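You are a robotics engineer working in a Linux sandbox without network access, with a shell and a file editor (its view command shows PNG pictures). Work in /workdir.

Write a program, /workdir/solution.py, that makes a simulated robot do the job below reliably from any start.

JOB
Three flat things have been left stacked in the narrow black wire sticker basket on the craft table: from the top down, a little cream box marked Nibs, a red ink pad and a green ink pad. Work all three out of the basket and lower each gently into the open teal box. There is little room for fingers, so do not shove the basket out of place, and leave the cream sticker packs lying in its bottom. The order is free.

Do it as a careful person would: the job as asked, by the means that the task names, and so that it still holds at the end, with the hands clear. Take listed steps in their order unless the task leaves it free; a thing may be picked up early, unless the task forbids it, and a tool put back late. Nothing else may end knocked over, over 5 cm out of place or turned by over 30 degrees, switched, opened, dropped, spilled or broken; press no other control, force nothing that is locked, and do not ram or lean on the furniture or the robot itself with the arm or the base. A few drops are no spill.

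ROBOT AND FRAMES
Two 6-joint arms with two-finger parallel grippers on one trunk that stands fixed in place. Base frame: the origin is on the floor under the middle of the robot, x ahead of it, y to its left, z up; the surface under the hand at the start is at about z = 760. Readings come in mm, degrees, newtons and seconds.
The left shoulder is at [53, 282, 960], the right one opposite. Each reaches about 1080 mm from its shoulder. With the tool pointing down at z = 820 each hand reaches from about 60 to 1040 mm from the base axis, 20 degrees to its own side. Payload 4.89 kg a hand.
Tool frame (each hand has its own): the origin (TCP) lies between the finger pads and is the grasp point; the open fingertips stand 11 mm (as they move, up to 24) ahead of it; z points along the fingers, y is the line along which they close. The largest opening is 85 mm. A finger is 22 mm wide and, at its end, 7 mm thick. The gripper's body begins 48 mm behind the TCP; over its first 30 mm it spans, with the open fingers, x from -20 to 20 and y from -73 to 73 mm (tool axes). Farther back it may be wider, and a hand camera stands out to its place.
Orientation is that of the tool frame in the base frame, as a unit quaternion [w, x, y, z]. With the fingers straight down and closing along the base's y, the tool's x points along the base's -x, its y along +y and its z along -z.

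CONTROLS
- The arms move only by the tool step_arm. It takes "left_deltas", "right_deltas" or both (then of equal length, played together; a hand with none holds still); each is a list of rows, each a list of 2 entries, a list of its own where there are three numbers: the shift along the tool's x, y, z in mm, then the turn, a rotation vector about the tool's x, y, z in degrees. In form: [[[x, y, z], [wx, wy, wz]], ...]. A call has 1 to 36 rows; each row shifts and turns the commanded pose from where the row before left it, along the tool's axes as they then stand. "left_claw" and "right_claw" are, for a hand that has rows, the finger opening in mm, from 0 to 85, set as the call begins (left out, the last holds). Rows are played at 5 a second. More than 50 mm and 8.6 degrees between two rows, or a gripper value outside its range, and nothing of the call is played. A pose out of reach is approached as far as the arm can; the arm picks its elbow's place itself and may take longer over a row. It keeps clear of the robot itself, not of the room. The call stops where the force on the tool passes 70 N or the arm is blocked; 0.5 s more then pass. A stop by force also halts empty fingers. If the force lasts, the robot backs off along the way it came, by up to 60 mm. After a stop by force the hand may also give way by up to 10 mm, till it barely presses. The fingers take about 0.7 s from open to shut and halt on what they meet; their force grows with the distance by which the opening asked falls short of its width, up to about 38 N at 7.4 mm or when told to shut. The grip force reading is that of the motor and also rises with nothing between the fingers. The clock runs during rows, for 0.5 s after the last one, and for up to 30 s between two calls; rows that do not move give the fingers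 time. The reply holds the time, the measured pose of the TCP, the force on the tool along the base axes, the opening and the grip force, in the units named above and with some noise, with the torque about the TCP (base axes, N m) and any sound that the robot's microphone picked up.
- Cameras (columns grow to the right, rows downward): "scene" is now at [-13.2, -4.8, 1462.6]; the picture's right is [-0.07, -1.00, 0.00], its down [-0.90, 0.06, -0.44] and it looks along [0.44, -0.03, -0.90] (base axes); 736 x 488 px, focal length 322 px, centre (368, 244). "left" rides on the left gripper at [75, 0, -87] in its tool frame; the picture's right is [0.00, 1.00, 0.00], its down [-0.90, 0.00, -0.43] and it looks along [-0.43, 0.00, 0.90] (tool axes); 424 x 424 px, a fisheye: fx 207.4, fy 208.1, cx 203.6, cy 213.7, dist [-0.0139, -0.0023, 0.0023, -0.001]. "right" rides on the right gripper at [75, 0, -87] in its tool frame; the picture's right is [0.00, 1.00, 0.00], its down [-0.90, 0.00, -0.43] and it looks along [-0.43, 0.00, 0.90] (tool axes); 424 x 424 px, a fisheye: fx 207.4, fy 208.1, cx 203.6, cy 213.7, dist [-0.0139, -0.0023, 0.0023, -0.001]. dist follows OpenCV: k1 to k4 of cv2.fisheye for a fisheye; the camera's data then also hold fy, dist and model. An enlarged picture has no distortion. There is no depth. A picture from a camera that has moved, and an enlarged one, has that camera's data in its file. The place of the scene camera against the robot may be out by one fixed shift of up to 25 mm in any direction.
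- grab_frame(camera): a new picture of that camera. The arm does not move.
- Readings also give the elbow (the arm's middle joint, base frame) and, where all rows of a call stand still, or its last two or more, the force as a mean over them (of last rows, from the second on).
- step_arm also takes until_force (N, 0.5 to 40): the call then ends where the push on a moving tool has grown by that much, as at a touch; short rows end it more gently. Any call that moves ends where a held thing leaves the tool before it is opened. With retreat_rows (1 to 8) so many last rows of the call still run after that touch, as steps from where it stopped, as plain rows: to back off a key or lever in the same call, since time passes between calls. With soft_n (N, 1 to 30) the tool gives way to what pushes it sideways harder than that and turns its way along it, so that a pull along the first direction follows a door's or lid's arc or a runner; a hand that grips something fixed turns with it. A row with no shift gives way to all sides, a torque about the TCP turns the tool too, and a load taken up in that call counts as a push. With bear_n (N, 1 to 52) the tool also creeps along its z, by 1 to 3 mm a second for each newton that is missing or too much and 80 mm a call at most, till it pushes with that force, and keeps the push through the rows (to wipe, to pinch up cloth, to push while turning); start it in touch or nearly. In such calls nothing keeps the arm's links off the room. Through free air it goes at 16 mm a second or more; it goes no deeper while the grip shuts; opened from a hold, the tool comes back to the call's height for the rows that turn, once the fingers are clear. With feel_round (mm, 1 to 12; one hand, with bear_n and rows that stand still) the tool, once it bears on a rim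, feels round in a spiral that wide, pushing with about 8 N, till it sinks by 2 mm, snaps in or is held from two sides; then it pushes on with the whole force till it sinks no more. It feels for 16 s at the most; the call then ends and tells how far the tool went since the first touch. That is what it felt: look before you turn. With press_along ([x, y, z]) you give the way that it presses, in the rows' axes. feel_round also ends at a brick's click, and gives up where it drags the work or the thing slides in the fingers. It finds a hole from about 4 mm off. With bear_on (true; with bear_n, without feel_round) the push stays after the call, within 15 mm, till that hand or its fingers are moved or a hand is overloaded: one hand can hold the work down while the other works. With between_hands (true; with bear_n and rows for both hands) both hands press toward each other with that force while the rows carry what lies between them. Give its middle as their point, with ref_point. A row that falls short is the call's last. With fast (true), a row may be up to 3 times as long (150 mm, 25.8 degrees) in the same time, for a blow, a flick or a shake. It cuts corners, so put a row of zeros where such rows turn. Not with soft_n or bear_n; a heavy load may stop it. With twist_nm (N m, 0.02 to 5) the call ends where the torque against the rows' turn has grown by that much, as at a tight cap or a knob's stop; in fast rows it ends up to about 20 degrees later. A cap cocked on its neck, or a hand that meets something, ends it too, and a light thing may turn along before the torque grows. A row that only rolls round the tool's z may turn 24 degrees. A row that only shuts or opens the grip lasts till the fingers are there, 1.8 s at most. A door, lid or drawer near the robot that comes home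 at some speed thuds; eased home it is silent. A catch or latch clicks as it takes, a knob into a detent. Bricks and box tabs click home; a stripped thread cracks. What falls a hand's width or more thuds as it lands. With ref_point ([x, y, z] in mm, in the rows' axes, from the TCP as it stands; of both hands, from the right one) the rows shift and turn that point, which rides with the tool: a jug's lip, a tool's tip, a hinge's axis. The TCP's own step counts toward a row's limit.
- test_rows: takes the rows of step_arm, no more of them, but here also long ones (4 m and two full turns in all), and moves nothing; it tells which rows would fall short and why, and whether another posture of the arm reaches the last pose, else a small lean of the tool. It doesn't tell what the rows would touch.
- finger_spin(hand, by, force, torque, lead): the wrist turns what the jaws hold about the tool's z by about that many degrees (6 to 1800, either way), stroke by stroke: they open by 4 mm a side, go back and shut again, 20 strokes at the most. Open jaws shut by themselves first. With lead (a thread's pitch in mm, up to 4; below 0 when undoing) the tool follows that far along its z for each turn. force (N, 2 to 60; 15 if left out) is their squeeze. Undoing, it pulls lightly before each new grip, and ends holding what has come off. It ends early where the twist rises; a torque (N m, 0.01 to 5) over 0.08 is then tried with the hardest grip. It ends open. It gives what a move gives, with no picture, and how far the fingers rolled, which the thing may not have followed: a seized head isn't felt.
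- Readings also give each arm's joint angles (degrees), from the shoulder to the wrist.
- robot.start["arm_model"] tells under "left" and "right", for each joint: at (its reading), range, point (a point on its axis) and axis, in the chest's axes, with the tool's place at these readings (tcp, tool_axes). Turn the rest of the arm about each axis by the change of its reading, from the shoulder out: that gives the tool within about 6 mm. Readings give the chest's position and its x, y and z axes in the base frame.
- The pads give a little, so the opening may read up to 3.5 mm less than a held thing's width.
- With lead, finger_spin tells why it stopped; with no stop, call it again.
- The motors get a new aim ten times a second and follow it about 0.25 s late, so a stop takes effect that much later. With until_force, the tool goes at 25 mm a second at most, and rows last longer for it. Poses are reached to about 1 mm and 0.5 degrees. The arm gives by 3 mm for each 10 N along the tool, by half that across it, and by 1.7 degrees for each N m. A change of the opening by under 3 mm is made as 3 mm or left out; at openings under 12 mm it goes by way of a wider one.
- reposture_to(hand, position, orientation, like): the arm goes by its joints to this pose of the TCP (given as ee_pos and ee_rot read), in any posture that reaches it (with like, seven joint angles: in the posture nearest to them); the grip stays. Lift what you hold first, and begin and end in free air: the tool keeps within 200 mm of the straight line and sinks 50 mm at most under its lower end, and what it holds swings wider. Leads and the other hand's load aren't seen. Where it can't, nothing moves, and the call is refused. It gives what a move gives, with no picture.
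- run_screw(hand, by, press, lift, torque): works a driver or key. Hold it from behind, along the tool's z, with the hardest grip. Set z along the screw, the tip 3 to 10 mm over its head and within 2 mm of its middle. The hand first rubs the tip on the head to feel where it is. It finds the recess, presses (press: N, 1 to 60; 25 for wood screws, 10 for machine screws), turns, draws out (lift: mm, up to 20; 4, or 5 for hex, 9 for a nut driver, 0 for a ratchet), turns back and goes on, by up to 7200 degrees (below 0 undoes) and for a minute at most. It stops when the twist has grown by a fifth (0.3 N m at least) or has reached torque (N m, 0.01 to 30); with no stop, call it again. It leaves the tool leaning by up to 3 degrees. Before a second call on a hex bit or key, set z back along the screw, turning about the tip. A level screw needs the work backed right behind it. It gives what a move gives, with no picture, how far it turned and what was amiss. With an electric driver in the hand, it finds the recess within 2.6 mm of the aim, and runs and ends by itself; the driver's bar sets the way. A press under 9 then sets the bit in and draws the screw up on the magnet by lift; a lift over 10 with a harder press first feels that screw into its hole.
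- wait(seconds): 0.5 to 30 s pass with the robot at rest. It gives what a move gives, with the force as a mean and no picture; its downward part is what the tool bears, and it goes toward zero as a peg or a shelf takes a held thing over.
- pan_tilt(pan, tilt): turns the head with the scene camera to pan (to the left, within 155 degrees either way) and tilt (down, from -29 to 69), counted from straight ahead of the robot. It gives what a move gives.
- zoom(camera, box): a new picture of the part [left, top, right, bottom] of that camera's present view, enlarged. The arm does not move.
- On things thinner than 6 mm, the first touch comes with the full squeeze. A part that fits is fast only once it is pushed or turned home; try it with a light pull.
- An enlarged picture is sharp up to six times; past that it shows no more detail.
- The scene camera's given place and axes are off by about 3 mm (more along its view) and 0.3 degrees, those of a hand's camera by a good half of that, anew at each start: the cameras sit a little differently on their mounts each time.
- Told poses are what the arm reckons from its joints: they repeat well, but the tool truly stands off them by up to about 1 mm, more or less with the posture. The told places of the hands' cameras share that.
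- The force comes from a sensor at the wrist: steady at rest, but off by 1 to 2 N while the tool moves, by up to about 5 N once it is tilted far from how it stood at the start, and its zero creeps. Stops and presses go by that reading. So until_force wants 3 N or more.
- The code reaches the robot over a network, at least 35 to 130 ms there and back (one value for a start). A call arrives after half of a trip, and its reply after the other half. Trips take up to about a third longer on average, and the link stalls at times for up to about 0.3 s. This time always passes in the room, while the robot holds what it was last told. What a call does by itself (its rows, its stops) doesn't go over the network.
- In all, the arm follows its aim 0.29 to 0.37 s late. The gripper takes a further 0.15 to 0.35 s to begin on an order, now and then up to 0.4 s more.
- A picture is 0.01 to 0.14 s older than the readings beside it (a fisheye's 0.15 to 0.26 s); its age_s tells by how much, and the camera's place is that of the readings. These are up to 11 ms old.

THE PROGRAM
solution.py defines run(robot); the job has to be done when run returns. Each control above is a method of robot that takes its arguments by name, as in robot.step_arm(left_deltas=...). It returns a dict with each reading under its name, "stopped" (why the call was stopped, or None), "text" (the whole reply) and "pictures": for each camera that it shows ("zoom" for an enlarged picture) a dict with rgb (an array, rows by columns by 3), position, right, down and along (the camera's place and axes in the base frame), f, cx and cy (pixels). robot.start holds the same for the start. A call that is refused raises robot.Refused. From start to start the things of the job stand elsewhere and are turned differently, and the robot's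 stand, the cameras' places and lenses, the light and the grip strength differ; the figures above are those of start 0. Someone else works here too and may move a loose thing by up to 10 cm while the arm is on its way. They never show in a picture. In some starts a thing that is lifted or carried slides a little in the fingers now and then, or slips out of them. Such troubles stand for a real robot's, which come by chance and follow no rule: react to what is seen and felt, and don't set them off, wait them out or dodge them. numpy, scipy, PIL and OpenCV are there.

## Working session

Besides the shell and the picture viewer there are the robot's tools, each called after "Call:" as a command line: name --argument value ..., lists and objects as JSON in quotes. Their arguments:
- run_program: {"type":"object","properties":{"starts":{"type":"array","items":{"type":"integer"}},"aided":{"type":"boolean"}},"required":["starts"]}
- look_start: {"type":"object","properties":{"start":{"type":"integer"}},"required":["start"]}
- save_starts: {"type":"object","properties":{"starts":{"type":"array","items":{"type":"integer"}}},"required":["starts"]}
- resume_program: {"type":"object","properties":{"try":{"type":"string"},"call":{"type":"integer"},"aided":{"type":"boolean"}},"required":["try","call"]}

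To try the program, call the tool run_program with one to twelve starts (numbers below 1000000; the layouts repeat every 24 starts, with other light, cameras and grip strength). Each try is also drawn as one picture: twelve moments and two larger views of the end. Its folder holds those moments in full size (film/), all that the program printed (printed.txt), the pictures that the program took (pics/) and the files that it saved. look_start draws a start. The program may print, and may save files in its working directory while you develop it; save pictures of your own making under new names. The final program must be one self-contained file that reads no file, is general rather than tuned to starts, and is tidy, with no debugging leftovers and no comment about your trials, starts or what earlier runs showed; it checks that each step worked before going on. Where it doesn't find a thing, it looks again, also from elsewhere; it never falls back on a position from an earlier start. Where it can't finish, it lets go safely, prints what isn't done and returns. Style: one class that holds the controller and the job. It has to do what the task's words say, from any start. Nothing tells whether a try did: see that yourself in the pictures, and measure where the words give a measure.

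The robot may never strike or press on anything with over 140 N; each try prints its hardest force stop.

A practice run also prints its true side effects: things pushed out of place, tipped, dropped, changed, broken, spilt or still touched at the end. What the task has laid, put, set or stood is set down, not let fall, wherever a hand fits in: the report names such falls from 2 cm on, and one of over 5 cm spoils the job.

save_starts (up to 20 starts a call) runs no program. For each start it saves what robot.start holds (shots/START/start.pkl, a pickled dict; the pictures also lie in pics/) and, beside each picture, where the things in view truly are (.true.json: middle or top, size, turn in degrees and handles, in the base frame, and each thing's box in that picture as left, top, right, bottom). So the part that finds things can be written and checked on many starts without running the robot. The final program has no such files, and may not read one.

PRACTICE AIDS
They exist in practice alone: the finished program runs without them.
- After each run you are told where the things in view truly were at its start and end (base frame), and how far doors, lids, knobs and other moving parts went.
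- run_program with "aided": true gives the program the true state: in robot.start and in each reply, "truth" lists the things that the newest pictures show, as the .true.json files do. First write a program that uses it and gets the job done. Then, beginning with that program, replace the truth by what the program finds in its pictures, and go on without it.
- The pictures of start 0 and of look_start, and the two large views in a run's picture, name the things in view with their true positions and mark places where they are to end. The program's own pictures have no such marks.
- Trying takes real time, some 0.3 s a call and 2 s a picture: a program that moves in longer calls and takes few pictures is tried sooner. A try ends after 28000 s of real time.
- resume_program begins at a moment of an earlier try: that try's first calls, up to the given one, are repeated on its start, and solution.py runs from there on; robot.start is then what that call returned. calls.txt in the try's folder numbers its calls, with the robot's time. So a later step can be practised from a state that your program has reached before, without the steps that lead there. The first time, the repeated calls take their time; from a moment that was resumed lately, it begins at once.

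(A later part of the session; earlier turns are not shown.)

```bash
cd /workdir && ls && cat job.py
```

```text
B.sh
F.sh
L.sh
aided1.py
aided2.py
aided_drop.py
cam.py
dev.py
dump.py
ed.py
fv.py
job.py
job_v1.py
m.png
mklabel.py
mont.py
pics
rel.py
rel2.py
runs
shots
solution.py
start0
t1.py
t2.py
t3.py
t4.py
t5.py
t6.py
t7.py
v1.py
v2.py
v3.py
v4.py
vis.py
"""Work the Nibs box and two ink pads out of the wire basket and lower them into the teal box.

Lengths are in mm and angles in degrees, in the base frame. The left hand does the job. A hand's "frame" has its
z from the fingertips to the wrist, its y along the travel of the jaws and the hand camera on its -x side.
"""
from collections import namedtuple
from itertools import product

import cv2
import numpy as np
from scipy.ndimage import binary_fill_holes
from scipy.optimize import minimize
from scipy.spatial.transform import Rotation

Block = namedtuple("Block", "centre axes size")
Grip = namedtuple("Grip", "spot frame width opening")

NIBS, RED, GREEN, BOX, BASKET = "Nibs box", "red ink pad", "green ink pad", "teal box", "wire basket"
PRINT = "print on the Nibs box"
THINGS = (NIBS, RED, GREEN)
SIZE = {NIBS: (50, 70, 16), PRINT: (50, 70, 16), RED: (100, 72, 15), GREEN: (100, 72, 15),
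        BOX: (170, 170, 80), BASKET: (193, 133, 68)}
PAD_ROUNDING = (1, 1, 1.5)  # how far a pad's visible outline lies inside its bounding block
WALL = {BOX: (1.5, 0), BASKET: (0, 10)}  # inset of the wall's middle at the rim, and taper to the foot
BASKET_CELLS = (8, 5)  # meshes along a long and a short side
BOX_FLOOR = 4
TABLE = 760
HUE = {RED: (358, 14, 0.28), GREEN: (138, 24, 0.14), BOX: (186, 19, 0.22)}  # hue, spread, least saturation
ENOUGH = {PRINT: 0.73, NIBS: 0.45, RED: 0.4, GREEN: 0.4, BOX: 0.4, BASKET: 0.05}  # least score of a true match

# The print on the Nibs box, in cells of 2 mm.
LABEL = (
    " ...    .  ## .#+              ",
    " +##   +#. ++ .#+              ",
    " +##+  +#.    .#+ ..     ..    ",
    " +###  +#. ## .##+##+  .####.  ",
    " +#.#+ +#. ## .##. +#. #+  ++  ",
    " +# +#.+#. ## .##  .#+ ##+.    ",
    " +#  #++#. ##  #+  .#+ .####+  ",
    " +#  .###. ##  ##  .#+    .##  ",
    " +#   ###. ##  ##. +#. #+  +#  ",
    " .+   .##. ##  ##+##+  +####.  ",
    "                  ..     ..    ",
    "                               ",
    "                               ",
    "                         . .   ",
    "   .+#..                 +.+   ",
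    "     +  + + +++.+. +.+++ +.+   ",
    "     +  + +.+  +.+ +++.# +.+   ",
    "     +  + +.+  + ++.+... +.+   ",
    "     +  +.+.+  + ++ .+.+ +.+   ",
    "     .   .            .        ",
    "                               ",
    "                               ",
)

# The fingertips' reach ahead of the TCP by opening, and a finger's thickness by height above the TCP.
TIP_REACH = ((0, 20.5, 40.5, 50.5, 60.5, 72.4, 76.4, 80.5, 85.3), (24.1, 24.4, 22.7, 21, 18.8, 15.7, 14.3, 12.8, 11))
FINGER = ((-10, 20, 27, 35), (8, 13, 20, 31))
WIDE_OPEN, FEELER = 85, 20
MOST_YAW, MOST_LEAN = 112, 40
LOOK_HEIGHT, TRAVEL_HEIGHT = TABLE + 170, TABLE + 340
UP = np.array([0.0, 0.0, 1.0])
TO_TOOL = np.array([-1, 1, -1])


class Unpacker:
    """Finds the things in the cameras' pictures and moves them one by one, top first."""

    def __init__(self, robot):
        self.robot = robot
        self.state = robot.start
        self.aim = {}
        self.camera_shift = np.zeros(3)
        self.table = TABLE
        self.seen = {}
        self.packed = []
        self.bumps = []
        self.grip = None

    # ---------------------------------------------------------------- geometry

    @staticmethod
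    def spin(vector):
        return Rotation.from_rotvec(vector, degrees=True).as_matrix()

    def turn(self, yaw):
        return self.spin(yaw * UP)

    @staticmethod
    def heading(direction):
        return np.degrees(np.arctan2(direction[1], direction[0]))

    @staticmethod
    def slant(axes):
        """The smallest turn, as a rotation vector, that would bring the third axis plumb."""
        axis = np.cross(axes[:, 2] * np.copysign(1, axes[2, 2]), UP)
        return axis / (np.linalg.norm(axis) + 1e-9) * np.degrees(np.arccos(min(abs(axes[2, 2]), 1)))

    @staticmethod
    def top(block):
        return block.centre[2] + np.abs(block.axes[2]) @ block.size / 2

    def bottom(self, block):
        return 2 * block.centre[2] - self.top(block)

    @staticmethod
    def at(spot, height):
        return np.array([spot[0], spot[1], height], float)

    @staticmethod
    def beyond(block, points):
        """How far points lie outside a block, along each of its axes."""
        return np.abs((points - block.centre) @ block.axes) - block.size / 2

    @staticmethod
    def fill(block):
        """Points all through a block."""
        return (np.indices((11, 11, 2)).reshape(3, -1).T / (10, 10, 1) - 0.5) * block.size @ block.axes.T + block.centre

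    @staticmethod
    def tip_reach(opening):
        return np.interp(opening, *TIP_REACH)

    def inside(self, name, holder):
        return bool(np.all(self.beyond(self.seen[holder], self.seen[name].centre) < 0))

    def set_table(self, height):
        self.table = height
        for name in WALL:
            self.seen[name] = self.standing(self.seen[name])

    def standing(self, block):
        return block._replace(centre=self.at(block.centre, self.table + block.size[2] / 2))

    def work_area(self, margins):
        """The corners of the stretch of table that holds the basket and the box, widened by (low, high) margins."""
        centres = [self.seen[name].centre[:2] for name in WALL]
        return np.min(centres, axis=0) - margins[0], np.max(centres, axis=0) + margins[1]

    # ------------------------------------------------------------------ motion

    def pose(self, hand="left"):
        """Position and frame of a hand: those last commanded, unless it was halted on its way there."""
        return self.aim.get(hand) or self.reading(hand)

    def reading(self, hand="left"):
        w, x, y, z = self.state[hand + "_ee_rot"]
        return np.array(self.state[hand + "_ee_pos"], float), Rotation.from_quat([x, y, z, w]).as_matrix() * TO_TOOL

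    def play(self, stops, hand="left", claw=None, **options):
        """Take the hand through (position, frame, mm a row) stops. Returns why it was halted, or None."""
        position, frame = self.pose(hand)
        self.aim.pop(hand, None)
        rows = []
        for goal, goal_frame, step in stops:
            spin = Rotation.from_matrix(frame.T @ goal_frame).as_rotvec(degrees=True)
            distance = np.linalg.norm(goal - position)
            rolling = distance + np.linalg.norm(spin[:2]) < 1e-3
            count = int(max(distance / step, np.linalg.norm(spin) / (20 if rolling else 8))) + 1
            for _ in range(count):
                rows.append(np.round(np.array([frame.T @ (goal - position), spin]) * TO_TOOL / count, 3).tolist())
                frame = frame @ self.spin(spin / count)
            position = goal
        if claw is not None:
            options[hand + "_claw"] = float(claw)
        for first in range(0, len(rows), 36):
            self.state = self.robot.step_arm(**{hand + "_deltas": rows[first:first + 36]}, **options)
            if self.state["stopped"]:
                return self.state["stopped"]
        if np.linalg.norm(self.reading(hand)[0] - position) < 4:
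            self.aim[hand] = position, frame
        return None

    def move(self, goal, frame=None, claw=None):
        """Move through free air, and make sure that the hand got there."""
        for _ in range(2):
            position, now = self.pose()
            frame = now if frame is None else frame
            yaws = self.heading(now[:, 0]), self.heading(frame[:, 0])
            halfway = [((position + goal) / 2, self.turn(np.mean(yaws)), 40)] if np.ptp(yaws) > 130 else []
            halted = self.play(halfway + [(goal, frame, 40)], claw=claw)
            if halted:
                raise RuntimeError(halted)
            if "left" in self.aim:
                return
        raise RuntimeError("the hand does not get to where it should go")

    def rise(self, height):
        if self.pose()[0][2] < height - 3:
            self.move(self.at(self.pose()[0], height))

    def creep(self, goal, force, step=5):
        """Go slowly toward a point. Returns whether the hand met something on the way."""
        return bool(self.play([(goal, self.pose()[1], step)], until_force=force))

    def set_opening(self, opening):
        self.state = self.robot.step_arm(left_deltas=[[[0, 0, 0], [0, 0, 0]]] * 3, left_claw=float(opening))

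    def holding(self):
        """Whether the thing is between the fingers; a slack grip is given time to close on it or on nothing."""
        if self.state["left_grip_force"] < 10:
            self.state = self.robot.wait(seconds=1)
        return abs(self.state["left_opening"] - self.grip.width) < 4

    # ------------------------------------------------------------------ vision

    def picture(self):
        pic = dict(self.robot.grab_frame(camera="left")["pictures"]["left"])
        pic["position"] = pic["position"] + self.reading()[1] @ self.camera_shift
        return pic

    @staticmethod
    def sample(pic, image, points):
        """The image's values where the picture shows these points."""
        rays = points - pic["position"]
        x, y, z = rays @ pic["right"], rays @ pic["down"], rays @ pic["along"]
        if pic.get("model") == "fisheye":
            radius = np.hypot(x, y) + 1e-9
            angle = np.arctan2(radius, z)
            scale = angle * np.polyval([*pic["dist"][::-1], 1], angle * angle) / radius
        else:
            scale = 1 / np.maximum(z, 1e-3)
        cols, rows = pic["cx"] + pic["f"] * x * scale, pic["cy"] + pic.get("fy", pic["f"]) * y * scale
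        return cv2.remap(image, *(np.atleast_2d(c).astype(np.float32) for c in (cols, rows)), cv2.INTER_LINEAR)

    @staticmethod
    def likeness(rgb, name):
        """Per pixel, how much it has the thing's colour or, for print and wire, is a thin dark line."""
        high, low = rgb.max(2), rgb.min(2)
        if name in (PRINT, BASKET):
            ground = cv2.morphologyEx(high, cv2.MORPH_CLOSE, np.ones((15, 15), np.uint8))
            return (ground - high) / (ground + 20)
        white = rgb[(high > np.percentile(high, 75)) & (high < 252) & (low > 0.8 * high)]
        white = np.median(white, axis=0) if len(white) > 100 else np.full(3, 200, np.float32)
        rgb = cv2.GaussianBlur(rgb, (0, 0), 0.6) * white.mean() / white
        hue, saturation, value = cv2.split(cv2.cvtColor(rgb, cv2.COLOR_RGB2HSV))
        if name == NIBS:
            yellow = ((rgb[..., 0] + rgb[..., 1]) / 2 - rgb[..., 2]) / (value + 1)
            cream = np.clip((yellow - 0.008) / 0.02, 0, 1) * (saturation < 0.11) * (value > 0.35 * white.mean())
            teal = Unpacker.likeness(rgb, BOX) & (saturation > 0.3)
            return np.maximum(cream, binary_fill_holes(teal) & (saturation < 0.25) & (value > 0.25 * white.mean()))
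        middle, spread, least = HUE[name]
        return (np.abs((hue - middle + 180) % 360 - 180) < spread) & (saturation > least) & (saturation * value > 9)

    def evidence(self, pic, name, blur):
        """A picture's likeness to a thing, smoothed over so many pixels."""
        if name not in pic:
            pic[name] = self.likeness(pic["rgb"].astype(np.float32), name).astype(np.float32)
        if (name, blur) not in pic:
            pic[name, blur] = cv2.GaussianBlur(pic[name], (0, 0), blur)
        return pic[name, blur]

    @staticmethod
    def pixel_size(pic, point):
        return np.linalg.norm(pic["position"] - point) / pic["f"]

    @staticmethod
    def corners(name, level):
        """The corners of the basket's or the box's wall in its own frame, from rim (level 0) to foot (level 1)."""
        half, (inset, taper) = np.array(SIZE[name]) / 2, WALL[name]
        plan = np.array([(1, 1), (-1, 1), (-1, -1), (1, -1), (1, 1)]) * (half[:2] - inset - taper * level)
        return np.c_[plan, np.full(5, half[2] * (1 - 2 * level))]

    def lines(self, name, block, eye):
        """The ends of the basket's wires, or of the edges that make a solid's outline, in its own frame."""
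        if name == BASKET:
            rings = np.array([self.corners(name, level) for level in (0, 1, 0.5)])
            return np.array([ring[side:side + 2] for ring in rings for side in range(4)]
                            + [upright for side, cells in enumerate(BASKET_CELLS * 2)
                               for upright in np.linspace(rings[:2, side], rings[:2, side + 1], cells, endpoint=False)])
        half, edges = block.size / 2 - (PAD_ROUNDING if name in (RED, GREEN) else 0), []
        for (k, i, j), a, b in product(((0, 1, 2), (1, 0, 2), (2, 0, 1)), (-1, 1), (-1, 1)):
            if (a * eye[i] > half[i]) != (b * eye[j] > half[j]):
                edges.append(np.zeros((2, 3)))
                edges[-1][:, [k, i, j]] = (-1, a, b), (1, a, b)
        return np.array(edges) * half

    def probe(self, name, block, eye, gap):
        """Points in the block's own frame, weighted by whether evidence is to be expected there or not."""
        if name == PRINT:
            ink = np.array([[" .+#".index(c) for c in row] for row in LABEL], np.float32)
            ink = cv2.GaussianBlur(ink, (0, 0), gap / 4)
            cells = 2.0 * np.indices(ink.shape).reshape(2, -1).T - np.array(ink.shape) + 1
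            return np.c_[cells, np.full(len(cells), block.size[2] / 2)], ink.ravel() - ink.mean()
        eye = block.axes.T @ (eye - block.centre)
        starts, ends = self.lines(name, block, eye).transpose(1, 0, 2)
        normals = np.cross(ends - starts, starts - eye)
        lengths = np.linalg.norm(normals, axis=1)
        outward = normals * (gap * np.sign(np.sum(normals * starts, axis=1)) / lengths)[:, None]
        points = starts + np.linspace(0.06, 0.94, 40)[:, None, None] * (ends - starts)
        offsets, signs = ((0, -2, 2), (1, -0.5, -0.5)) if name == BASKET else ((-1, 1), (1, -1))
        weights = np.outer(signs, np.tile(lengths, 40)) / lengths.sum() / 40
        return np.array([points + offset * outward for offset in offsets]).reshape(-1, 3), weights.ravel()

    def scorer(self, pics, name, block, pixels):
        """A function that tells how well the pictures agree with a pose close to the block's."""
        views = [(pic, self.evidence(pic, name, pixels / 2),
                  *self.probe(name, block, pic["position"], pixels * self.pixel_size(pic, block.centre))) for pic in pics]

        def score(pose):
            total = 0
            for pic, image, points, weights in views:
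                found = self.sample(pic, image, points @ pose.axes.T + pose.centre)[0]
                norm = np.linalg.norm(found - found.mean()) * np.linalg.norm(weights) + 1e-6 if name == PRINT else 1
                total += found @ weights / norm
            return total / len(views)
        return score

    def fit(self, pics, name, block, free="xyzw", scales=None):
< truncated lines 347-512 >
...ck)
        return block is not None

    def locate(self, name, spot):
        """Look for a thing at a spot, then all about the basket and the box. Returns the cue that showed it."""
        self.seen.pop(name, None)
        basket, box = self.seen[BASKET].centre, self.seen[BOX].centre
        for place, height in ((spot, LOOK_HEIGHT), ((basket + box) / 2, LOOK_HEIGHT + 40), (basket, LOOK_HEIGHT + 40),
                              (box, LOOK_HEIGHT + 40), ((basket + box) / 2, TRAVEL_HEIGHT)):
            pics = self.views(place, height)
            block, cue = self.find_thing(pics, name, place, 0.8 * (height - TABLE))
            if block is not None and (height > LOOK_HEIGHT or np.linalg.norm((block.centre - place)[:2]) > 30):
                pics = self.views(block.centre, LOOK_HEIGHT)
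                block, cue = self.find_thing(pics, name, block.centre, 60)
            if block is not None:
                for holder in WALL:
                    if np.linalg.norm(self.seen[holder].centre - block.centre) < 200:
                        self.update(pics[0], holder)
                self.seen[name] = block
                return cue
        return None

    # ---------------------------------------------------------------- planning

    def walls(self):
        """Points on the walls of the basket and the box."""
        points = []
        for name, level in product(WALL, np.linspace(0, 1, 6)):
            corners = self.corners(name, level) @ self.seen[name].axes.T + self.seen[name].centre
            points.append(np.linspace(corners[:-1], corners[1:], 40).reshape(-1, 3))
        return np.vstack(points)

    def others(self, name):
        """Points in the other things, as they were last seen."""
        return np.vstack([np.zeros((0, 3))] + [self.fill(self.seen[other]) for other in THINGS
                                               if other != name and other in self.seen])

    def clearance(self, points, grip):
        """The least room between points and a hand that has come in along its own axis."""
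        x, y, height = ((points - grip.spot) @ grip.frame).T
        beside = np.maximum(np.abs(x) - np.interp(height, (15, 27), (11, 20)),
                            np.abs(y) - grip.opening / 2 - np.interp(height, *FINGER))
        fingers = np.maximum(beside, -self.tip_reach(grip.opening) - height)
        camera = np.maximum.reduce([np.abs(x + 60) - 45, np.abs(y) - 30, 69 - height])
        return min(fingers.min(), camera.min()) - 1.5

    def grips(self, name):
        """Ways to take a thing between two opposite faces, each with a cost for how awkward and insecure it is."""
        block = self.seen[name]
        ground = self.bottom(block) - (0 if name == GREEN or not self.inside(name, BASKET) else 1.2)
        for across, side, pitch in product(np.flatnonzero(block.size < WIDE_OPEN - 8), (-1, 1), range(-30, 31, 15)):
            width, jaws = block.size[across], side * block.axes[:, across]
            if abs(jaws[2]) > np.sin(np.radians(MOST_LEAN)):
                continue
            ahead = np.cross(jaws, UP) / np.linalg.norm(jaws[:2])
            frame = np.c_[ahead, jaws, np.cross(ahead, jaws)] @ self.spin((0, pitch, 0))
            yaw, lean = self.heading(ahead), np.linalg.norm(self.slant(frame))
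            if abs(yaw) > MOST_YAW or lean > MOST_LEAN or frame[0, 2] > 0.3:
                continue
            askew = np.linalg.norm(self.slant(frame.T @ block.axes))
            slides = [np.linspace(-0.3, 0.3, 7) * length if k != across and length > 20 else (0,)
                      for k, length in enumerate(block.size)]
            for slide, wish in product(product(*slides), (16, 9, 4)):
                point = block.centre + block.axes @ slide
                depth = min(wish, (point[2] - ground - np.abs(frame[2, :2]) @ (11, width / 2)) / frame[2, 2])
                spot = point + (self.tip_reach(width) - depth) * frame[:, 2]
                if depth > 2.5 and ((self.fill(block) - spot) @ frame[:, 2]).max() < 40:
                    cost = (np.linalg.norm((point - block.centre)[:2]) / 20 + abs(yaw) / 120 + lean / 40 + askew / 25
                            - min(depth, 10) - 0.5 * (across == 1))
                    yield cost, Grip(spot, frame, width, width)

    def plan_grip(self, name):
        """The best grip that leaves the fingers room, or None."""
        points = np.vstack([self.walls(), self.others(name), *self.bumps])
        points = points[np.linalg.norm((points - self.seen[name].centre)[:, :2], axis=1) < 200]
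        points = np.vstack([points, -UP])
        best, choice = -np.inf, None
        for (cost, grip), spare in product(sorted(self.grips(name), key=lambda option: option[0]), (10, 7, 4)):
            if 4 - cost > best:
                grip = grip._replace(opening=grip.width + spare)
                room = min(self.clearance(points, grip), spare / 2, 4)
                if room > 0.5 and room - cost > best:
                    best, choice = room - cost, grip
        return choice

    def carried(self, name, grip):
        """The held thing's pose when the hand has this pose."""
        block, turn = self.seen[name], grip.frame @ self.grip.frame.T
        return Block(grip.spot + turn @ (block.centre - self.grip.spot), turn @ block.axes, block.size)

    def plan_rest(self, name):
        """The hand's pose that lays the held thing in the box, level and well borne, with room for the fingers.

        The thing is to travel end first: if it slips out on the way, it can then be taken by the same two faces.
        """
        box, walls, others = self.seen[BOX], self.walls(), self.others(name)
        points = np.vstack([walls, others])
        points = points[self.beyond(box, points)[:, :2].max(1) < 5]
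        slant = self.slant(self.grip.frame.T @ self.seen[name].axes)
        course = self.heading(box.centre - self.seen[BASKET].centre)
        leans = {min(lean, np.linalg.norm(slant)) for lean in range(0, MOST_LEAN, 12)}
        options = []
        for lean, yaw, shift in product(leans, range(-105, 106, 15), product(range(-40, 41, 20), repeat=2)):
            frame = self.turn(yaw) @ self.spin(slant * lean / (np.linalg.norm(slant) + 1e-9))
            thing = self.carried(name, self.grip._replace(spot=np.zeros(3), frame=frame))
            centre = self.at(box.centre + box.axes @ (*shift, 0), 0)
            thing, spot = thing._replace(centre=centre), centre - thing.centre
            body = self.fill(thing)
            margin = -self.beyond(box, body)[:, :2].max() - 3
            if margin < 6 or frame[0, 2] > 0.1 or frame[1, 2] < -0.2:
                continue
            body = np.vstack([centre, body[::6]])
            below = np.linalg.norm(body[:, None, :2] - others[:, :2], axis=2) < 7
            ground = np.where(below, others[:, 2], 0).max(1, initial=self.bottom(box) + BOX_FLOOR)
            rest = Grip(spot + (ground - body[:, 2]).max() * UP, frame, self.grip.width, self.grip.width + 9)
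            cost = ((ground.max() - ground[0]) / 2 + (ground.max() - ground.mean()) / 2 + np.hypot(*shift) / 10
                    + (np.linalg.norm(slant) - lean) / 4 + 3 * max(3 - self.clearance(points, rest), 0)
                    + abs((yaw - course + 90) % 180 - 90) / 15 + abs(yaw - self.heading(self.grip.frame[:, 0])) / 200)
            options.append((cost, rest))
        return min(options, key=lambda option: option[0])[1]

    # ---------------------------------------------------------------- handling

    def touch(self, name):
        """Bring the nearly shut fingers down on a thing's middle. Returns the height at which they met it."""
        block, walls, reach = self.seen[name], self.walls(), self.tip_reach(FEELER)
        frame = max((self.turn(yaw) for yaw in (0, -30, 30, -60, 60, -90)),
                    key=lambda frame: min(self.clearance(walls, Grip(block.centre + reach * UP, frame, 0, FEELER)), 5))
        self.rise(LOOK_HEIGHT)
        self.move(self.at(block.centre, LOOK_HEIGHT), frame, FEELER)
        self.move(self.at(block.centre, self.top(block) + reach + 16))
        if not self.creep(block.centre + (reach - 2) * UP, force=3, step=3):
            raise RuntimeError("the fingers felt nothing where it was seen")
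        return self.reading()[0][2] - reach

    def feel_height(self, name):
        """Correct a level thing's height by touch, so that it, and it alone, can be gripped deeply."""
        block = self.seen[name]
        error = self.touch(name) - self.top(block)
        self.seen[name] = block._replace(centre=block.centre + error * UP)
        return error

    def nudge(self, name):
        """Press lightly on a thing and draw it a little away from the nearest wall."""
        block, walls = self.seen[name], self.walls()
        gaps = np.linalg.norm(np.maximum(self.beyond(block, walls), 0), axis=1)
        away = self.at(block.centre - walls[gaps < gaps.min() + 8].mean(0), 0)
        self.touch(name)
        position, frame = self.pose()
        self.play([(position, frame, 1)] * 4 + [(position + 14 * away / np.linalg.norm(away), frame, 2)], bear_n=8)
        self.aim.clear()
        self.bumps.clear()

    def pick(self, name, cue, grip):
        """Take hold of a thing, after a last look at whether it is still there."""
        height = max(self.top(block) for block in self.seen.values()) + 40
        above = grip.spot + grip.frame[:, 2] * (height - grip.spot[2]) / grip.frame[2, 2]
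        self.rise(height)
        self.move(above, grip.frame)
        self.set_opening(grip.opening)
        score, now = self.fit([self.picture()], cue, self.seen[name], "xyw")
        if score < 0.6 * ENOUGH[cue] or np.linalg.norm(now.centre - self.seen[name].centre) > 8:
            raise RuntimeError("it is no longer where it was")
        if self.creep(grip.spot, force=5) and np.linalg.norm(self.reading()[0] - grip.spot) > 2.5:
            tips = np.array([[0, side * (grip.opening / 2 + 4), 2 - self.tip_reach(grip.opening)] for side in (-1, 1)])
            self.bumps.append(self.reading()[0] + tips @ grip.frame.T)
            raise RuntimeError("a finger met something on the way down")
        self.grip = grip._replace(spot=self.reading()[0])
        self.set_opening(0)
        if not self.holding():
            self.set_opening(grip.opening)
            raise RuntimeError("the fingers did not close on it")
        self.bumps.clear()

    def convey(self, stops):
        """Move with a thing in the fingers."""
        halted = self.play(stops)
        if halted or not self.holding():
            raise RuntimeError("the hand met something" if halted and self.holding() else "it slipped from the fingers")

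    def carry(self, name):
        """Lift the held thing just over the rims, take it across and lower it until it rests in the box."""
        rest = self.plan_rest(name)
        hang = max(grip.spot[2] - self.bottom(self.carried(name, grip)) for grip in (self.grip, rest))
        rims = max(self.top(block) for other, block in self.seen.items() if other != name)
        height = rims + max(hang, self.tip_reach(rest.width)) + 16
        lifted = self.at(self.grip.spot, height)
        stops = [(lifted, self.grip.frame, 20), (lifted, rest.frame, 20)]
        for _ in range(4):
            before = self.seen[BOX].centre
            self.convey(stops + [(self.at(rest.spot, height), rest.frame, 45)])
            if not self.update(self.picture(), BOX):
                raise RuntimeError("the box is not where it was")
            if np.linalg.norm(self.seen[BOX].centre - before) < 5:
                break
            rest, stops = self.plan_rest(name), []
        self.convey([(rest.spot + 20 * UP, rest.frame, 30)])
        if not self.creep(rest.spot - 45 * UP, force=3.5) or not self.holding():
            raise RuntimeError("it did not come to rest in the box")
        self.grip = None
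        self.set_opening(min(rest.opening, WIDE_OPEN))

    def put_back(self):
        """Return whatever is still in the fingers to where it was taken, and get the hand clear."""
        if self.grip and self.holding():
            self.rise(LOOK_HEIGHT)
            self.move(self.at(self.grip.spot, LOOK_HEIGHT), self.grip.frame)
            self.creep(self.grip.spot - 5 * UP, force=3.5)
            self.set_opening(self.grip.opening)
        self.grip = None
        self.rise(LOOK_HEIGHT)

    # ----------------------------------------------------------------- the job

    def covered(self, name):
        block, others = self.seen[name], self.others(name)
        return bool(np.any((self.beyond(block, others)[:, :2].max(1) < 0) & (others[:, 2] > self.top(block))))

    def transfer(self, name, may_nudge):
        """Get one thing into the box, starting afresh from what is seen whenever a step fails."""
        spot, laid = self.seen.get(name, self.seen[BASKET]).centre, False
        for _ in range(8):
            try:
                cue = self.locate(name, spot)
                if cue is None or self.covered(name) or laid and self.inside(name, BOX):
                    break
                laid = False
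                error = self.feel_height(name) if np.linalg.norm(self.slant(self.seen[name].axes)) < 1 else 0
                grip = self.plan_grip(name)
                if grip is None and not (may_nudge or self.inside(name, BOX)):
                    break
                if grip is None:
                    self.nudge(name)
                else:
                    self.pick(name, cue, grip)
                    if cue == PRINT:
                        self.camera_shift += error * UP
                        self.set_table(self.table + error)
                    self.carry(name)
                    laid = True
            except RuntimeError as trouble:
                print(f"{name}: {trouble}; looking again")
                self.put_back()
            spot = self.pose()[0]
        if name in self.seen and self.inside(name, BOX):
            self.packed.append(name)

    def park_right_hand(self):
        position, frame = self.pose("right")
        height = max(position[2], TABLE + 490)
        self.play([(self.at(position, height), frame, 40), (np.array([650, -450, height]), frame, 40)], hand="right")

    def run(self):
        try:
            self.park_right_hand()
            self.survey(BOX, BASKET)
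            self.calibrate()
            for attempt, name in product(range(4), THINGS):
                if name not in self.packed:
                    self.transfer(name, may_nudge=attempt > 0)
            self.rise(LOOK_HEIGHT + 80)
        except (RuntimeError, self.robot.Refused) as trouble:
            print(f"Stopping: {trouble}")
            self.put_back()
        missing = [name for name in THINGS if name not in self.packed]
        print("Not in the teal box: " + ", ".join(missing) if missing else "All three things lie in the teal box.")


def run(robot):
    Unpacker(robot).run()
```

```bash
cd /workdir && cat dev.py B.sh L.sh F.sh ed.py; ls runs 2>/dev/null | tail -30
```

```text
# ---- development logging
import pickle, time as _time
INJECT = 0
TN={NIBS:'tin of nibs',RED:'red ink pad',GREEN:'green ink pad',BOX:'open gift box',BASKET:'wire basket'}
class Spy:
    def __init__(s, robot):
        s.r = robot; s.start = robot.start; s.Refused = robot.Refused; s.lines = []; s.pics = []; s.T = {}; s.t = 0; s.carry = []; s.dz = 0; s.note(robot.start)
        s.rng = np.random.default_rng(int(robot.start['pictures']['scene']['rgb'].sum()) + INJECT); s.dropped = {}; s.finds = []; s.rep = robot.start
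    def note(s, rep):
        s.now = {t['name']: t for t in rep.get('truth') or []}
        s.T.update(s.now)
    def truth(s, name):
        t = s.T.get(TN.get(name, TN[NIBS]))
        return f"T{[int(c) for c in t['centre']]} y{t['yaw']:.0f} t{t['tilt']}" + ('' if t['name'] in s.now else '?') if t else ''
    def inject(s, f, a):
        rows = a['left_deltas']; s.dropped[s.name] = s.dropped.get(s.name, 0) + 1
        far = [i for i, r in enumerate(rows) if np.linalg.norm(r[0]) > 21]
        k = s.rng.choice(far[:-1]) if far[:-1] and s.rng.random() < 0.85 else s.rng.integers(1, len(rows) - 1)
        u = s.rng.random(); row = np.array(rows[k])
        rep = f(left_deltas=rows[:k] + [(row * u).tolist()])
        if rep['stopped']: return rep
        p = np.round(rep['left_ee_pos']); w = min(rep['left_opening'] + 4, 85)
        f(left_deltas=[(row * s.rng.uniform(0, .5)).tolist()] * 2 + [[[0, 0, 0], [0, 0, 0]]], left_claw=w)
        f(left_deltas=[[[0, 0, -30], [0, 0, 0]]] * 2)
        rep = dict(f(left_deltas=[[[0, 0, 0], [0, 0, 0]]] * 3, left_claw=0)); rep['stopped'] = 'injected'
        s.carry.append(f"INJ@{p[:2]}")
        return rep
    def __getattr__(s, k):
        f = getattr(s.r, k)
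        def call(**a):
            if INJECT and k == 'step_arm' and s.__dict__.get('lifting') and len(a['left_deltas']) > 5 and s.dropped.get(s.name, 0) < CHANCE[THINGS.index(s.name)]: rep = s.inject(f, a)
            else: rep = f(**a)
            s.lifting = a.get('left_claw') == 0 or k == 'wait' and s.__dict__.get('lifting')
            s.note(rep)
            if 'left_ee_pos' in rep:
                s.t = rep['time_s']; s.rep = rep
                o = {x: (len(y) if x.endswith('deltas') else y) for x, y in a.items()}
                snd = [l for l in rep['text'].split('\n') if 'thud' in l or 'sound' in l]
                rel = ''
                if s.now:
                    p = np.array(rep['left_ee_pos']); t = s.now.get(TN.get(s.__dict__.get('name')))
                    if t and np.linalg.norm(np.array(t['centre']) - p) < 50 and rep['left_grip_force'] > 5:
                        dz = t['centre'][2] - p[2]; rel = f" rel{np.round(np.array(t['centre']) - p, 1)} tilt{t['tilt']}"
                        if a.get('left_claw') == 0: s.carry.append(f"| {t['name'][0]}"); s.dz = dz
                        elif s.dz - dz > 1.8: s.carry.append(f"slide{s.dz - dz:.0f}@{p[2]:.0f}"); s.dz = dz
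                if 'left the tool' in (rep['stopped'] or ''): s.carry.append(f"LEFT@{np.round(rep['left_ee_pos'])}")
                snd = ('THUD' if snd else '') + rel
                s.lines.append(f"{s.t:6.1f} {k} {o} -> {rep['left_ee_pos']} F{rep['left_wrist_force']} o{rep['left_opening']} g{rep['left_grip_force']} {(rep['stopped'] or '')[:40]} {snd or ''}")
            else:
                s.pics.append(dict(pic=list(rep['pictures'].values())[0], T=dict(s.T), now=list(s.now), t=s.t)); s.lines.append(f'   pic {len(s.pics)-1}')
            return rep
        return call
CHANCE = (1, 1, 1)
def show(x):
    if isinstance(x, Block): return f"B{x.centre.round(1)} y{Unpacker.heading(x.axes[:,0]):.1f} t{np.linalg.norm(Unpacker.slant(x.axes)):.0f} up{x.axes[2].round(2)}"
    if isinstance(x, Grip): return f"G{x.spot.round(1)} y{Unpacker.heading(x.frame[:,0]):.0f} z{x.frame[:,2].round(2)} w{x.width} o{x.opening}"
    if isinstance(x, (tuple, list)): return '(' + ' '.join(show(y) for y in x) + ')'
    if isinstance(x, dict): return 'pic'
    if isinstance(x, (np.ndarray, float, np.floating)): return str(np.round(x, 2))
    return str(x)
def logged(name):
    f = getattr(Unpacker, name)
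    def g(self, *a, **k):
        depth = self.__dict__.setdefault('_stack', []); depth.append(name); t0 = _time.process_time()
        if name == 'pick': self.robot.name = a[0]
        try: r = f(self, *a, **k)
        finally: depth.pop()
        if name == 'fit' and depth and depth[-1].startswith('find'): self._best = r[0]; return r
        what = a[1] if name in ('fit', 'find_thing', 'find_holder') else a[0]; extra = ''
        if name.startswith('find'): extra = self.robot.truth(what)
        if name == 'find_thing':
            if r[0] is not None: extra = f"s{self.scorer(a[0], r[1], r[0], 1.5)(r[0]):.2f} " + extra
            self.robot.finds.append(dict(pics=[{q: v for q, v in p.items() if isinstance(q, str) and q not in SIZE} for p in a[0]], args=a[1:], table=self.table, seen={n: tuple(b) for n, b in self.seen.items()}, T=dict(self.robot.T), now=list(self.robot.now), got=r[0] and tuple(r[0])))
        self.robot.lines.append(f"   {name} {what} = {show(r)} {extra} [{_time.process_time()-t0:.2f}s]")
        return r
    setattr(Unpacker, name, g)
for _n in ('fit', 'find_thing', 'find_holder', 'plan_grip', 'plan_rest', 'touch', 'nudge', 'pick'):
    logged(_n)
def run(robot):
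    spy = Spy(robot); job = Unpacker(spy)
    try: job.run()
    finally:
        print('t', spy.t, *spy.carry)
        open('lines.txt', 'w').write('\n'.join(spy.lines)); pickle.dump(spy.pics, open('pics.pkl', 'wb')); pickle.dump(spy.finds, open('finds.pkl', 'wb'))
#!/bin/bash
# build: B.sh INJECT [chance]
cat job.py dev.py | sed "s/^INJECT = 0/INJECT = $1/; s/^CHANCE = .*/CHANCE = (${2:-1,1,1})/" > solution.py; python -c "import solution"
#!/bin/bash
sed -e "s/step_arm //; s/left_//g; s/'//g; s/ \[[0-9.]*s\]//; s/stopped in row/row/; s/(left hand)://" runs/$1/lines.txt | cut -c1-190
#!/bin/bash
grep -v "^ *[0-9.]* step_arm.*g[0-9.]*  *$" runs/$1/lines.txt | grep -v "^   pic " | sed -e "s/step_arm //; s/left_//g; s/'//g; s/stopped in row/row/; s/(left hand)://; s/  */ /g; s/ ink pad//; s/wire //; s/teal //; s/print on the Nibs box/PRINT/" | cut -c1-170
s=open('job.py').read()
def rep(a,b,n=1):
    global s
    assert s.count(a)==n,(a,s.count(a)); s=s.replace(a,b)
def between(a,b,new):
    global s
    i=s.index(a); j=s.index(b,i); s=s[:i]+new+s[j:]
def save(): open('job.py','w').write(s)
011_start1
012_start1
013_start0
013_start10
013_start11
013_start2
013_start25
013_start3
013_start4
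013_start5
013_start6
013_start7
013_start8
013_start9
014_start1
014_start3
015_start0
016_start3
017_start3
018_start1
018_start2
018_start4
018_start5
018_start6
018_start7
019_start10
019_start5
019_start7
019_start8
019_start9
```

```bash
cd /workdir && sed -n 345,515p job.py
```

```text
            for top, plan in zip(tops, plans):
                scores = cv2.matchTemplate(plan, stencil, cv2.TM_CCORR)
                if name == PRINT:
                    mean, square = (cv2.matchTemplate(p, area, cv2.TM_CCORR) for p in (plan, plan * plan))
                    scores /= np.sqrt(np.abs(square - mean * mean) + 1e-3)
                for _ in range(8 if name == BASKET else 3):
                    _, score, _, (col, row) = cv2.minMaxLoc(scores)
                    cv2.circle(scores, (col, row), 5, -1, -1)
                    peaks.append((score, self.at(grid[row + margin, col + margin], top - size[2] / 2), yaw))
        chosen = []
        for _, centre, yaw in sorted(peaks, key=lambda peak: -peak[0]):
            if len(chosen) < 30 and all(np.linalg.norm((centre - other.centre)[:2]) > 10 for other in chosen):
                chosen.append(Block(centre, self.turn(yaw), size))
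        return self.shortlist([pic], name, chosen, 2.5 if name in (PRINT, BASKET) else 5)

    def shortlist(self, pics, name, blocks, pixels):
        return sorted(blocks, key=lambda block: -self.scorer(pics, name, block, pixels)(block))[:5]

    def tumbled_guesses(self, pics, name, around, reach):
        """The likeliest poses at any slant, tried where the pictures agree on a patch of the thing's colour."""
        steps = np.arange(-reach, reach, 6.0)
        grid = np.stack(np.meshgrid(steps + around[0], steps + around[1], np.arange(5, 110, 6) + self.table), -1)
        grid = grid.reshape(len(steps), -1, 3)
        votes = sum(np.sqrt(self.sample(pic, self.evidence(pic, name, 12), grid)) for pic in pics)
        attitudes = [self.turn(towards) @ self.spin((0, tilt, 0)) @ self.turn(yaw) for tilt, towards, yaw
                     in product((20, 45, 70, 90), range(0, 360, 20), (0, 45, 90, 135))]
        guesses = []
        for _ in range(3):
            seed = grid[np.unravel_index(votes.argmax(), votes.shape)]
            votes[np.linalg.norm((grid - seed)[..., :2], axis=2) < 30] = 0
            blocks = [Block(seed, axes, np.array(SIZE[name], float)) for axes in attitudes]
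            guesses += self.shortlist(pics, name, blocks, 8)
        return guesses

    def plausible(self, block):
        """Whether a thing could have come to lie there: not sunk in the table, nor afloat, nor far off."""
        low, high = self.work_area(((130, 130), (130, 130)))
        near = np.all((low < block.centre[:2]) & (block.centre[:2] < high))
        return near and -14 < self.bottom(block) - self.table < SIZE[BOX][2] + 10

    def find_thing(self, pics, name, around, reach):
        """The pose of one of the three things as several pictures show it, or None."""
        tops = self.table + np.arange(15, 100, 14)
        for cue in (PRINT, NIBS) if name == NIBS else (name,):
            guesses = [self.fit(pics[:1], cue, guess)[1] for guess in self.level_guesses(pics[0], cue, around, reach, tops)]
            level = max((self.fit(pics, cue, guess) for guess in guesses), key=lambda fit: fit[0])
            fits = [level, self.fit(pics, cue, level[1], "xyzuvw")]
            if cue != PRINT and fits[1][0] < 0.7:
                rough = [self.fit(pics, cue, guess, "xyzuvw", (8, 5))
                         for guess in self.tumbled_guesses(pics, cue, around, reach)]
                fits += [self.fit(pics, cue, block, "xyzuvw") for _, block in sorted(rough, key=lambda fit: -fit[0])[:4]]
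            score, block = max((fit for fit in fits if self.plausible(fit[1])), key=lambda fit: fit[0], default=(0, None))
            if score > ENOUGH[cue]:
                slant = self.slant(block.axes)
                if np.linalg.norm(slant) < 6:
                    block = self.fit(pics, cue, block._replace(axes=self.spin(slant) @ block.axes), scales=(1.5,))[1]
                return block, cue
        return None, None

    def find_holder(self, pic, name, around, reach, free="xyw"):
        """The pose of the basket or the box as one picture shows it, or None."""
        tops = self.table + SIZE[name][2] + np.array((-6, 0, 6) if "z" in free else (0,))
        fits = [self.fit([pic], name, guess, free) for guess in self.level_guesses(pic, name, around, reach, tops)]
        if name == BASKET and name not in self.seen:
            fits = [fit for fit in fits if self.shows_pads(pic, fit[1])]
        score, block = max(fits, key=lambda fit: fit[0], default=(0, None))
        return block if score > ENOUGH[name] else None

    def shows_pads(self, pic, basket):
        points = self.fill(Block(basket.centre + 15 * UP, basket.axes, np.array([100, 60, 0])))
        return sum(self.sample(pic, self.evidence(pic, name, 0.5), points).mean() for name in (RED, GREEN)) > 0.1

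    # ----------------------------------------------------------------- looking

    def look(self, spot, height=LOOK_HEIGHT, yaw=0):
        """A picture with the open hand over a spot."""
        self.rise(min(height, LOOK_HEIGHT))
        self.move(self.at(spot, height), self.turn(yaw), WIDE_OPEN)
        return self.picture()

    def views(self, spot, height):
        """Pictures of a spot from three sides; the hand stays about the basket and the box, where the air is free."""
        low, high = self.work_area(((120, 60), (50, 120)))
        return [self.look(np.clip(spot[:2] + offset, low, high), height) for offset in ((50, 0), (0, -65), (0, 65))]

    def overviews(self):
        """Pictures of the table: by the head, then by the hand from high up, then by the turned head."""
        self.rise(TRAVEL_HEIGHT)
        yield dict(self.robot.grab_frame(camera="scene")["pictures"]["scene"])
        for spot in ((450, 250), (450, 0), (650, 150)):
            yield self.look(spot, TRAVEL_HEIGHT + 100)
        for pan, tilt in ((25, 55), (-25, 55), (0, 40)):
            self.state = self.robot.pan_tilt(pan=pan, tilt=tilt)
            yield dict(self.robot.grab_frame(camera="scene")["pictures"]["scene"])

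    def survey(self, *names):
        """Find the basket or the box from afar and confirm each from above."""
        missing = list(names)
        for overview in self.overviews():
            for name in tuple(missing):
                block = self.find_holder(overview, name, (550, 0), 500)
                if block is not None:
                    block = self.find_holder(self.look(block.centre, TRAVEL_HEIGHT), name, block.centre, 150)
                if block is not None:
                    self.seen[name] = self.standing(block)
                    missing.remove(name)
            if not missing:
                return
        raise RuntimeError(f"the {missing[0]} is not to be seen")

    def calibrate(self):
        """Measure the hand camera's sideways mounting error: it changes sign when the hand is turned round."""
        for _ in range(3):
            centre = self.seen[BASKET].centre
            pics = [self.look(centre + (0, 40 * side, 0), yaw=90 * side) for side in (1, -1)]
            first, second = (self.find_holder(pic, BASKET, centre, 120, "xyzw") for pic in pics)
            if first and second and np.linalg.norm(first.centre - second.centre) < 16:
                middle = (first.centre + second.centre) / 2
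                self.camera_shift += self.reading()[1].T @ self.at(middle - second.centre, 0)
                self.seen[BASKET] = second._replace(centre=middle)
                self.set_table(self.bottom(self.seen[BASKET]))
                return
            self.survey(BASKET)

    def update(self, pic, name):
        """Bring the pose of the basket or the box up to date. Returns whether the picture shows it."""
        block = self.find_holder(pic, name, self.seen[name].centre, 130)
        if block is not None:
            shift = self.at(block.centre - self.seen[name].centre, 0)
            for moved in self.packed if name == BOX else ():
                self.seen[moved] = self.seen[moved]._replace(centre=self.seen[moved].centre + shift)
            self.seen[name] = self.standing(block)
        return block is not None

    def locate(self, name, spot):
        """Look for a thing at a spot, then all about the basket and the box. Returns the cue that showed it."""
        self.seen.pop(name, None)
        basket, box = self.seen[BASKET].centre, self.seen[BOX].centre
        for place, height in ((spot, LOOK_HEIGHT), ((basket + box) / 2, LOOK_HEIGHT + 40), (basket, LOOK_HEIGHT + 40),
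                              (box, LOOK_HEIGHT + 40), ((basket + box) / 2, TRAVEL_HEIGHT)):
            pics = self.views(place, height)
            block, cue = self.find_thing(pics, name, place, 0.8 * (height - TABLE))
            if block is not None and (height > LOOK_HEIGHT or np.linalg.norm((block.centre - place)[:2]) > 30):
                pics = self.views(block.centre, LOOK_HEIGHT)
                block, cue = self.find_thing(pics, name, block.centre, 60)
            if block is not None:
                for holder in WALL:
                    if np.linalg.norm(self.seen[holder].centre - block.centre) < 200:
                        self.update(pics[0], holder)
                self.seen[name] = block
                return cue
        return None

    # ---------------------------------------------------------------- planning

    def walls(self):
        """Points on the walls of the basket and the box."""
        points = []
        for name, level in product(WALL, np.linspace(0, 1, 6)):
            corners = self.corners(name, level) @ self.seen[name].axes.T + self.seen[name].centre
            points.append(np.linspace(corners[:-1], corners[1:], 40).reshape(-1, 3))
        return np.vstack(points)

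    def others(self, name):
        """Points in the other things, as they were last seen."""
        return np.vstack([np.zeros((0, 3))] + [self.fill(self.seen[other]) for other in THINGS
                                               if other != name and other in self.seen])

    def clearance(self, points, grip):
        """The least room between points and a hand that has come in along its own axis."""
        x, y, height = ((points - grip.spot) @ grip.frame).T
```

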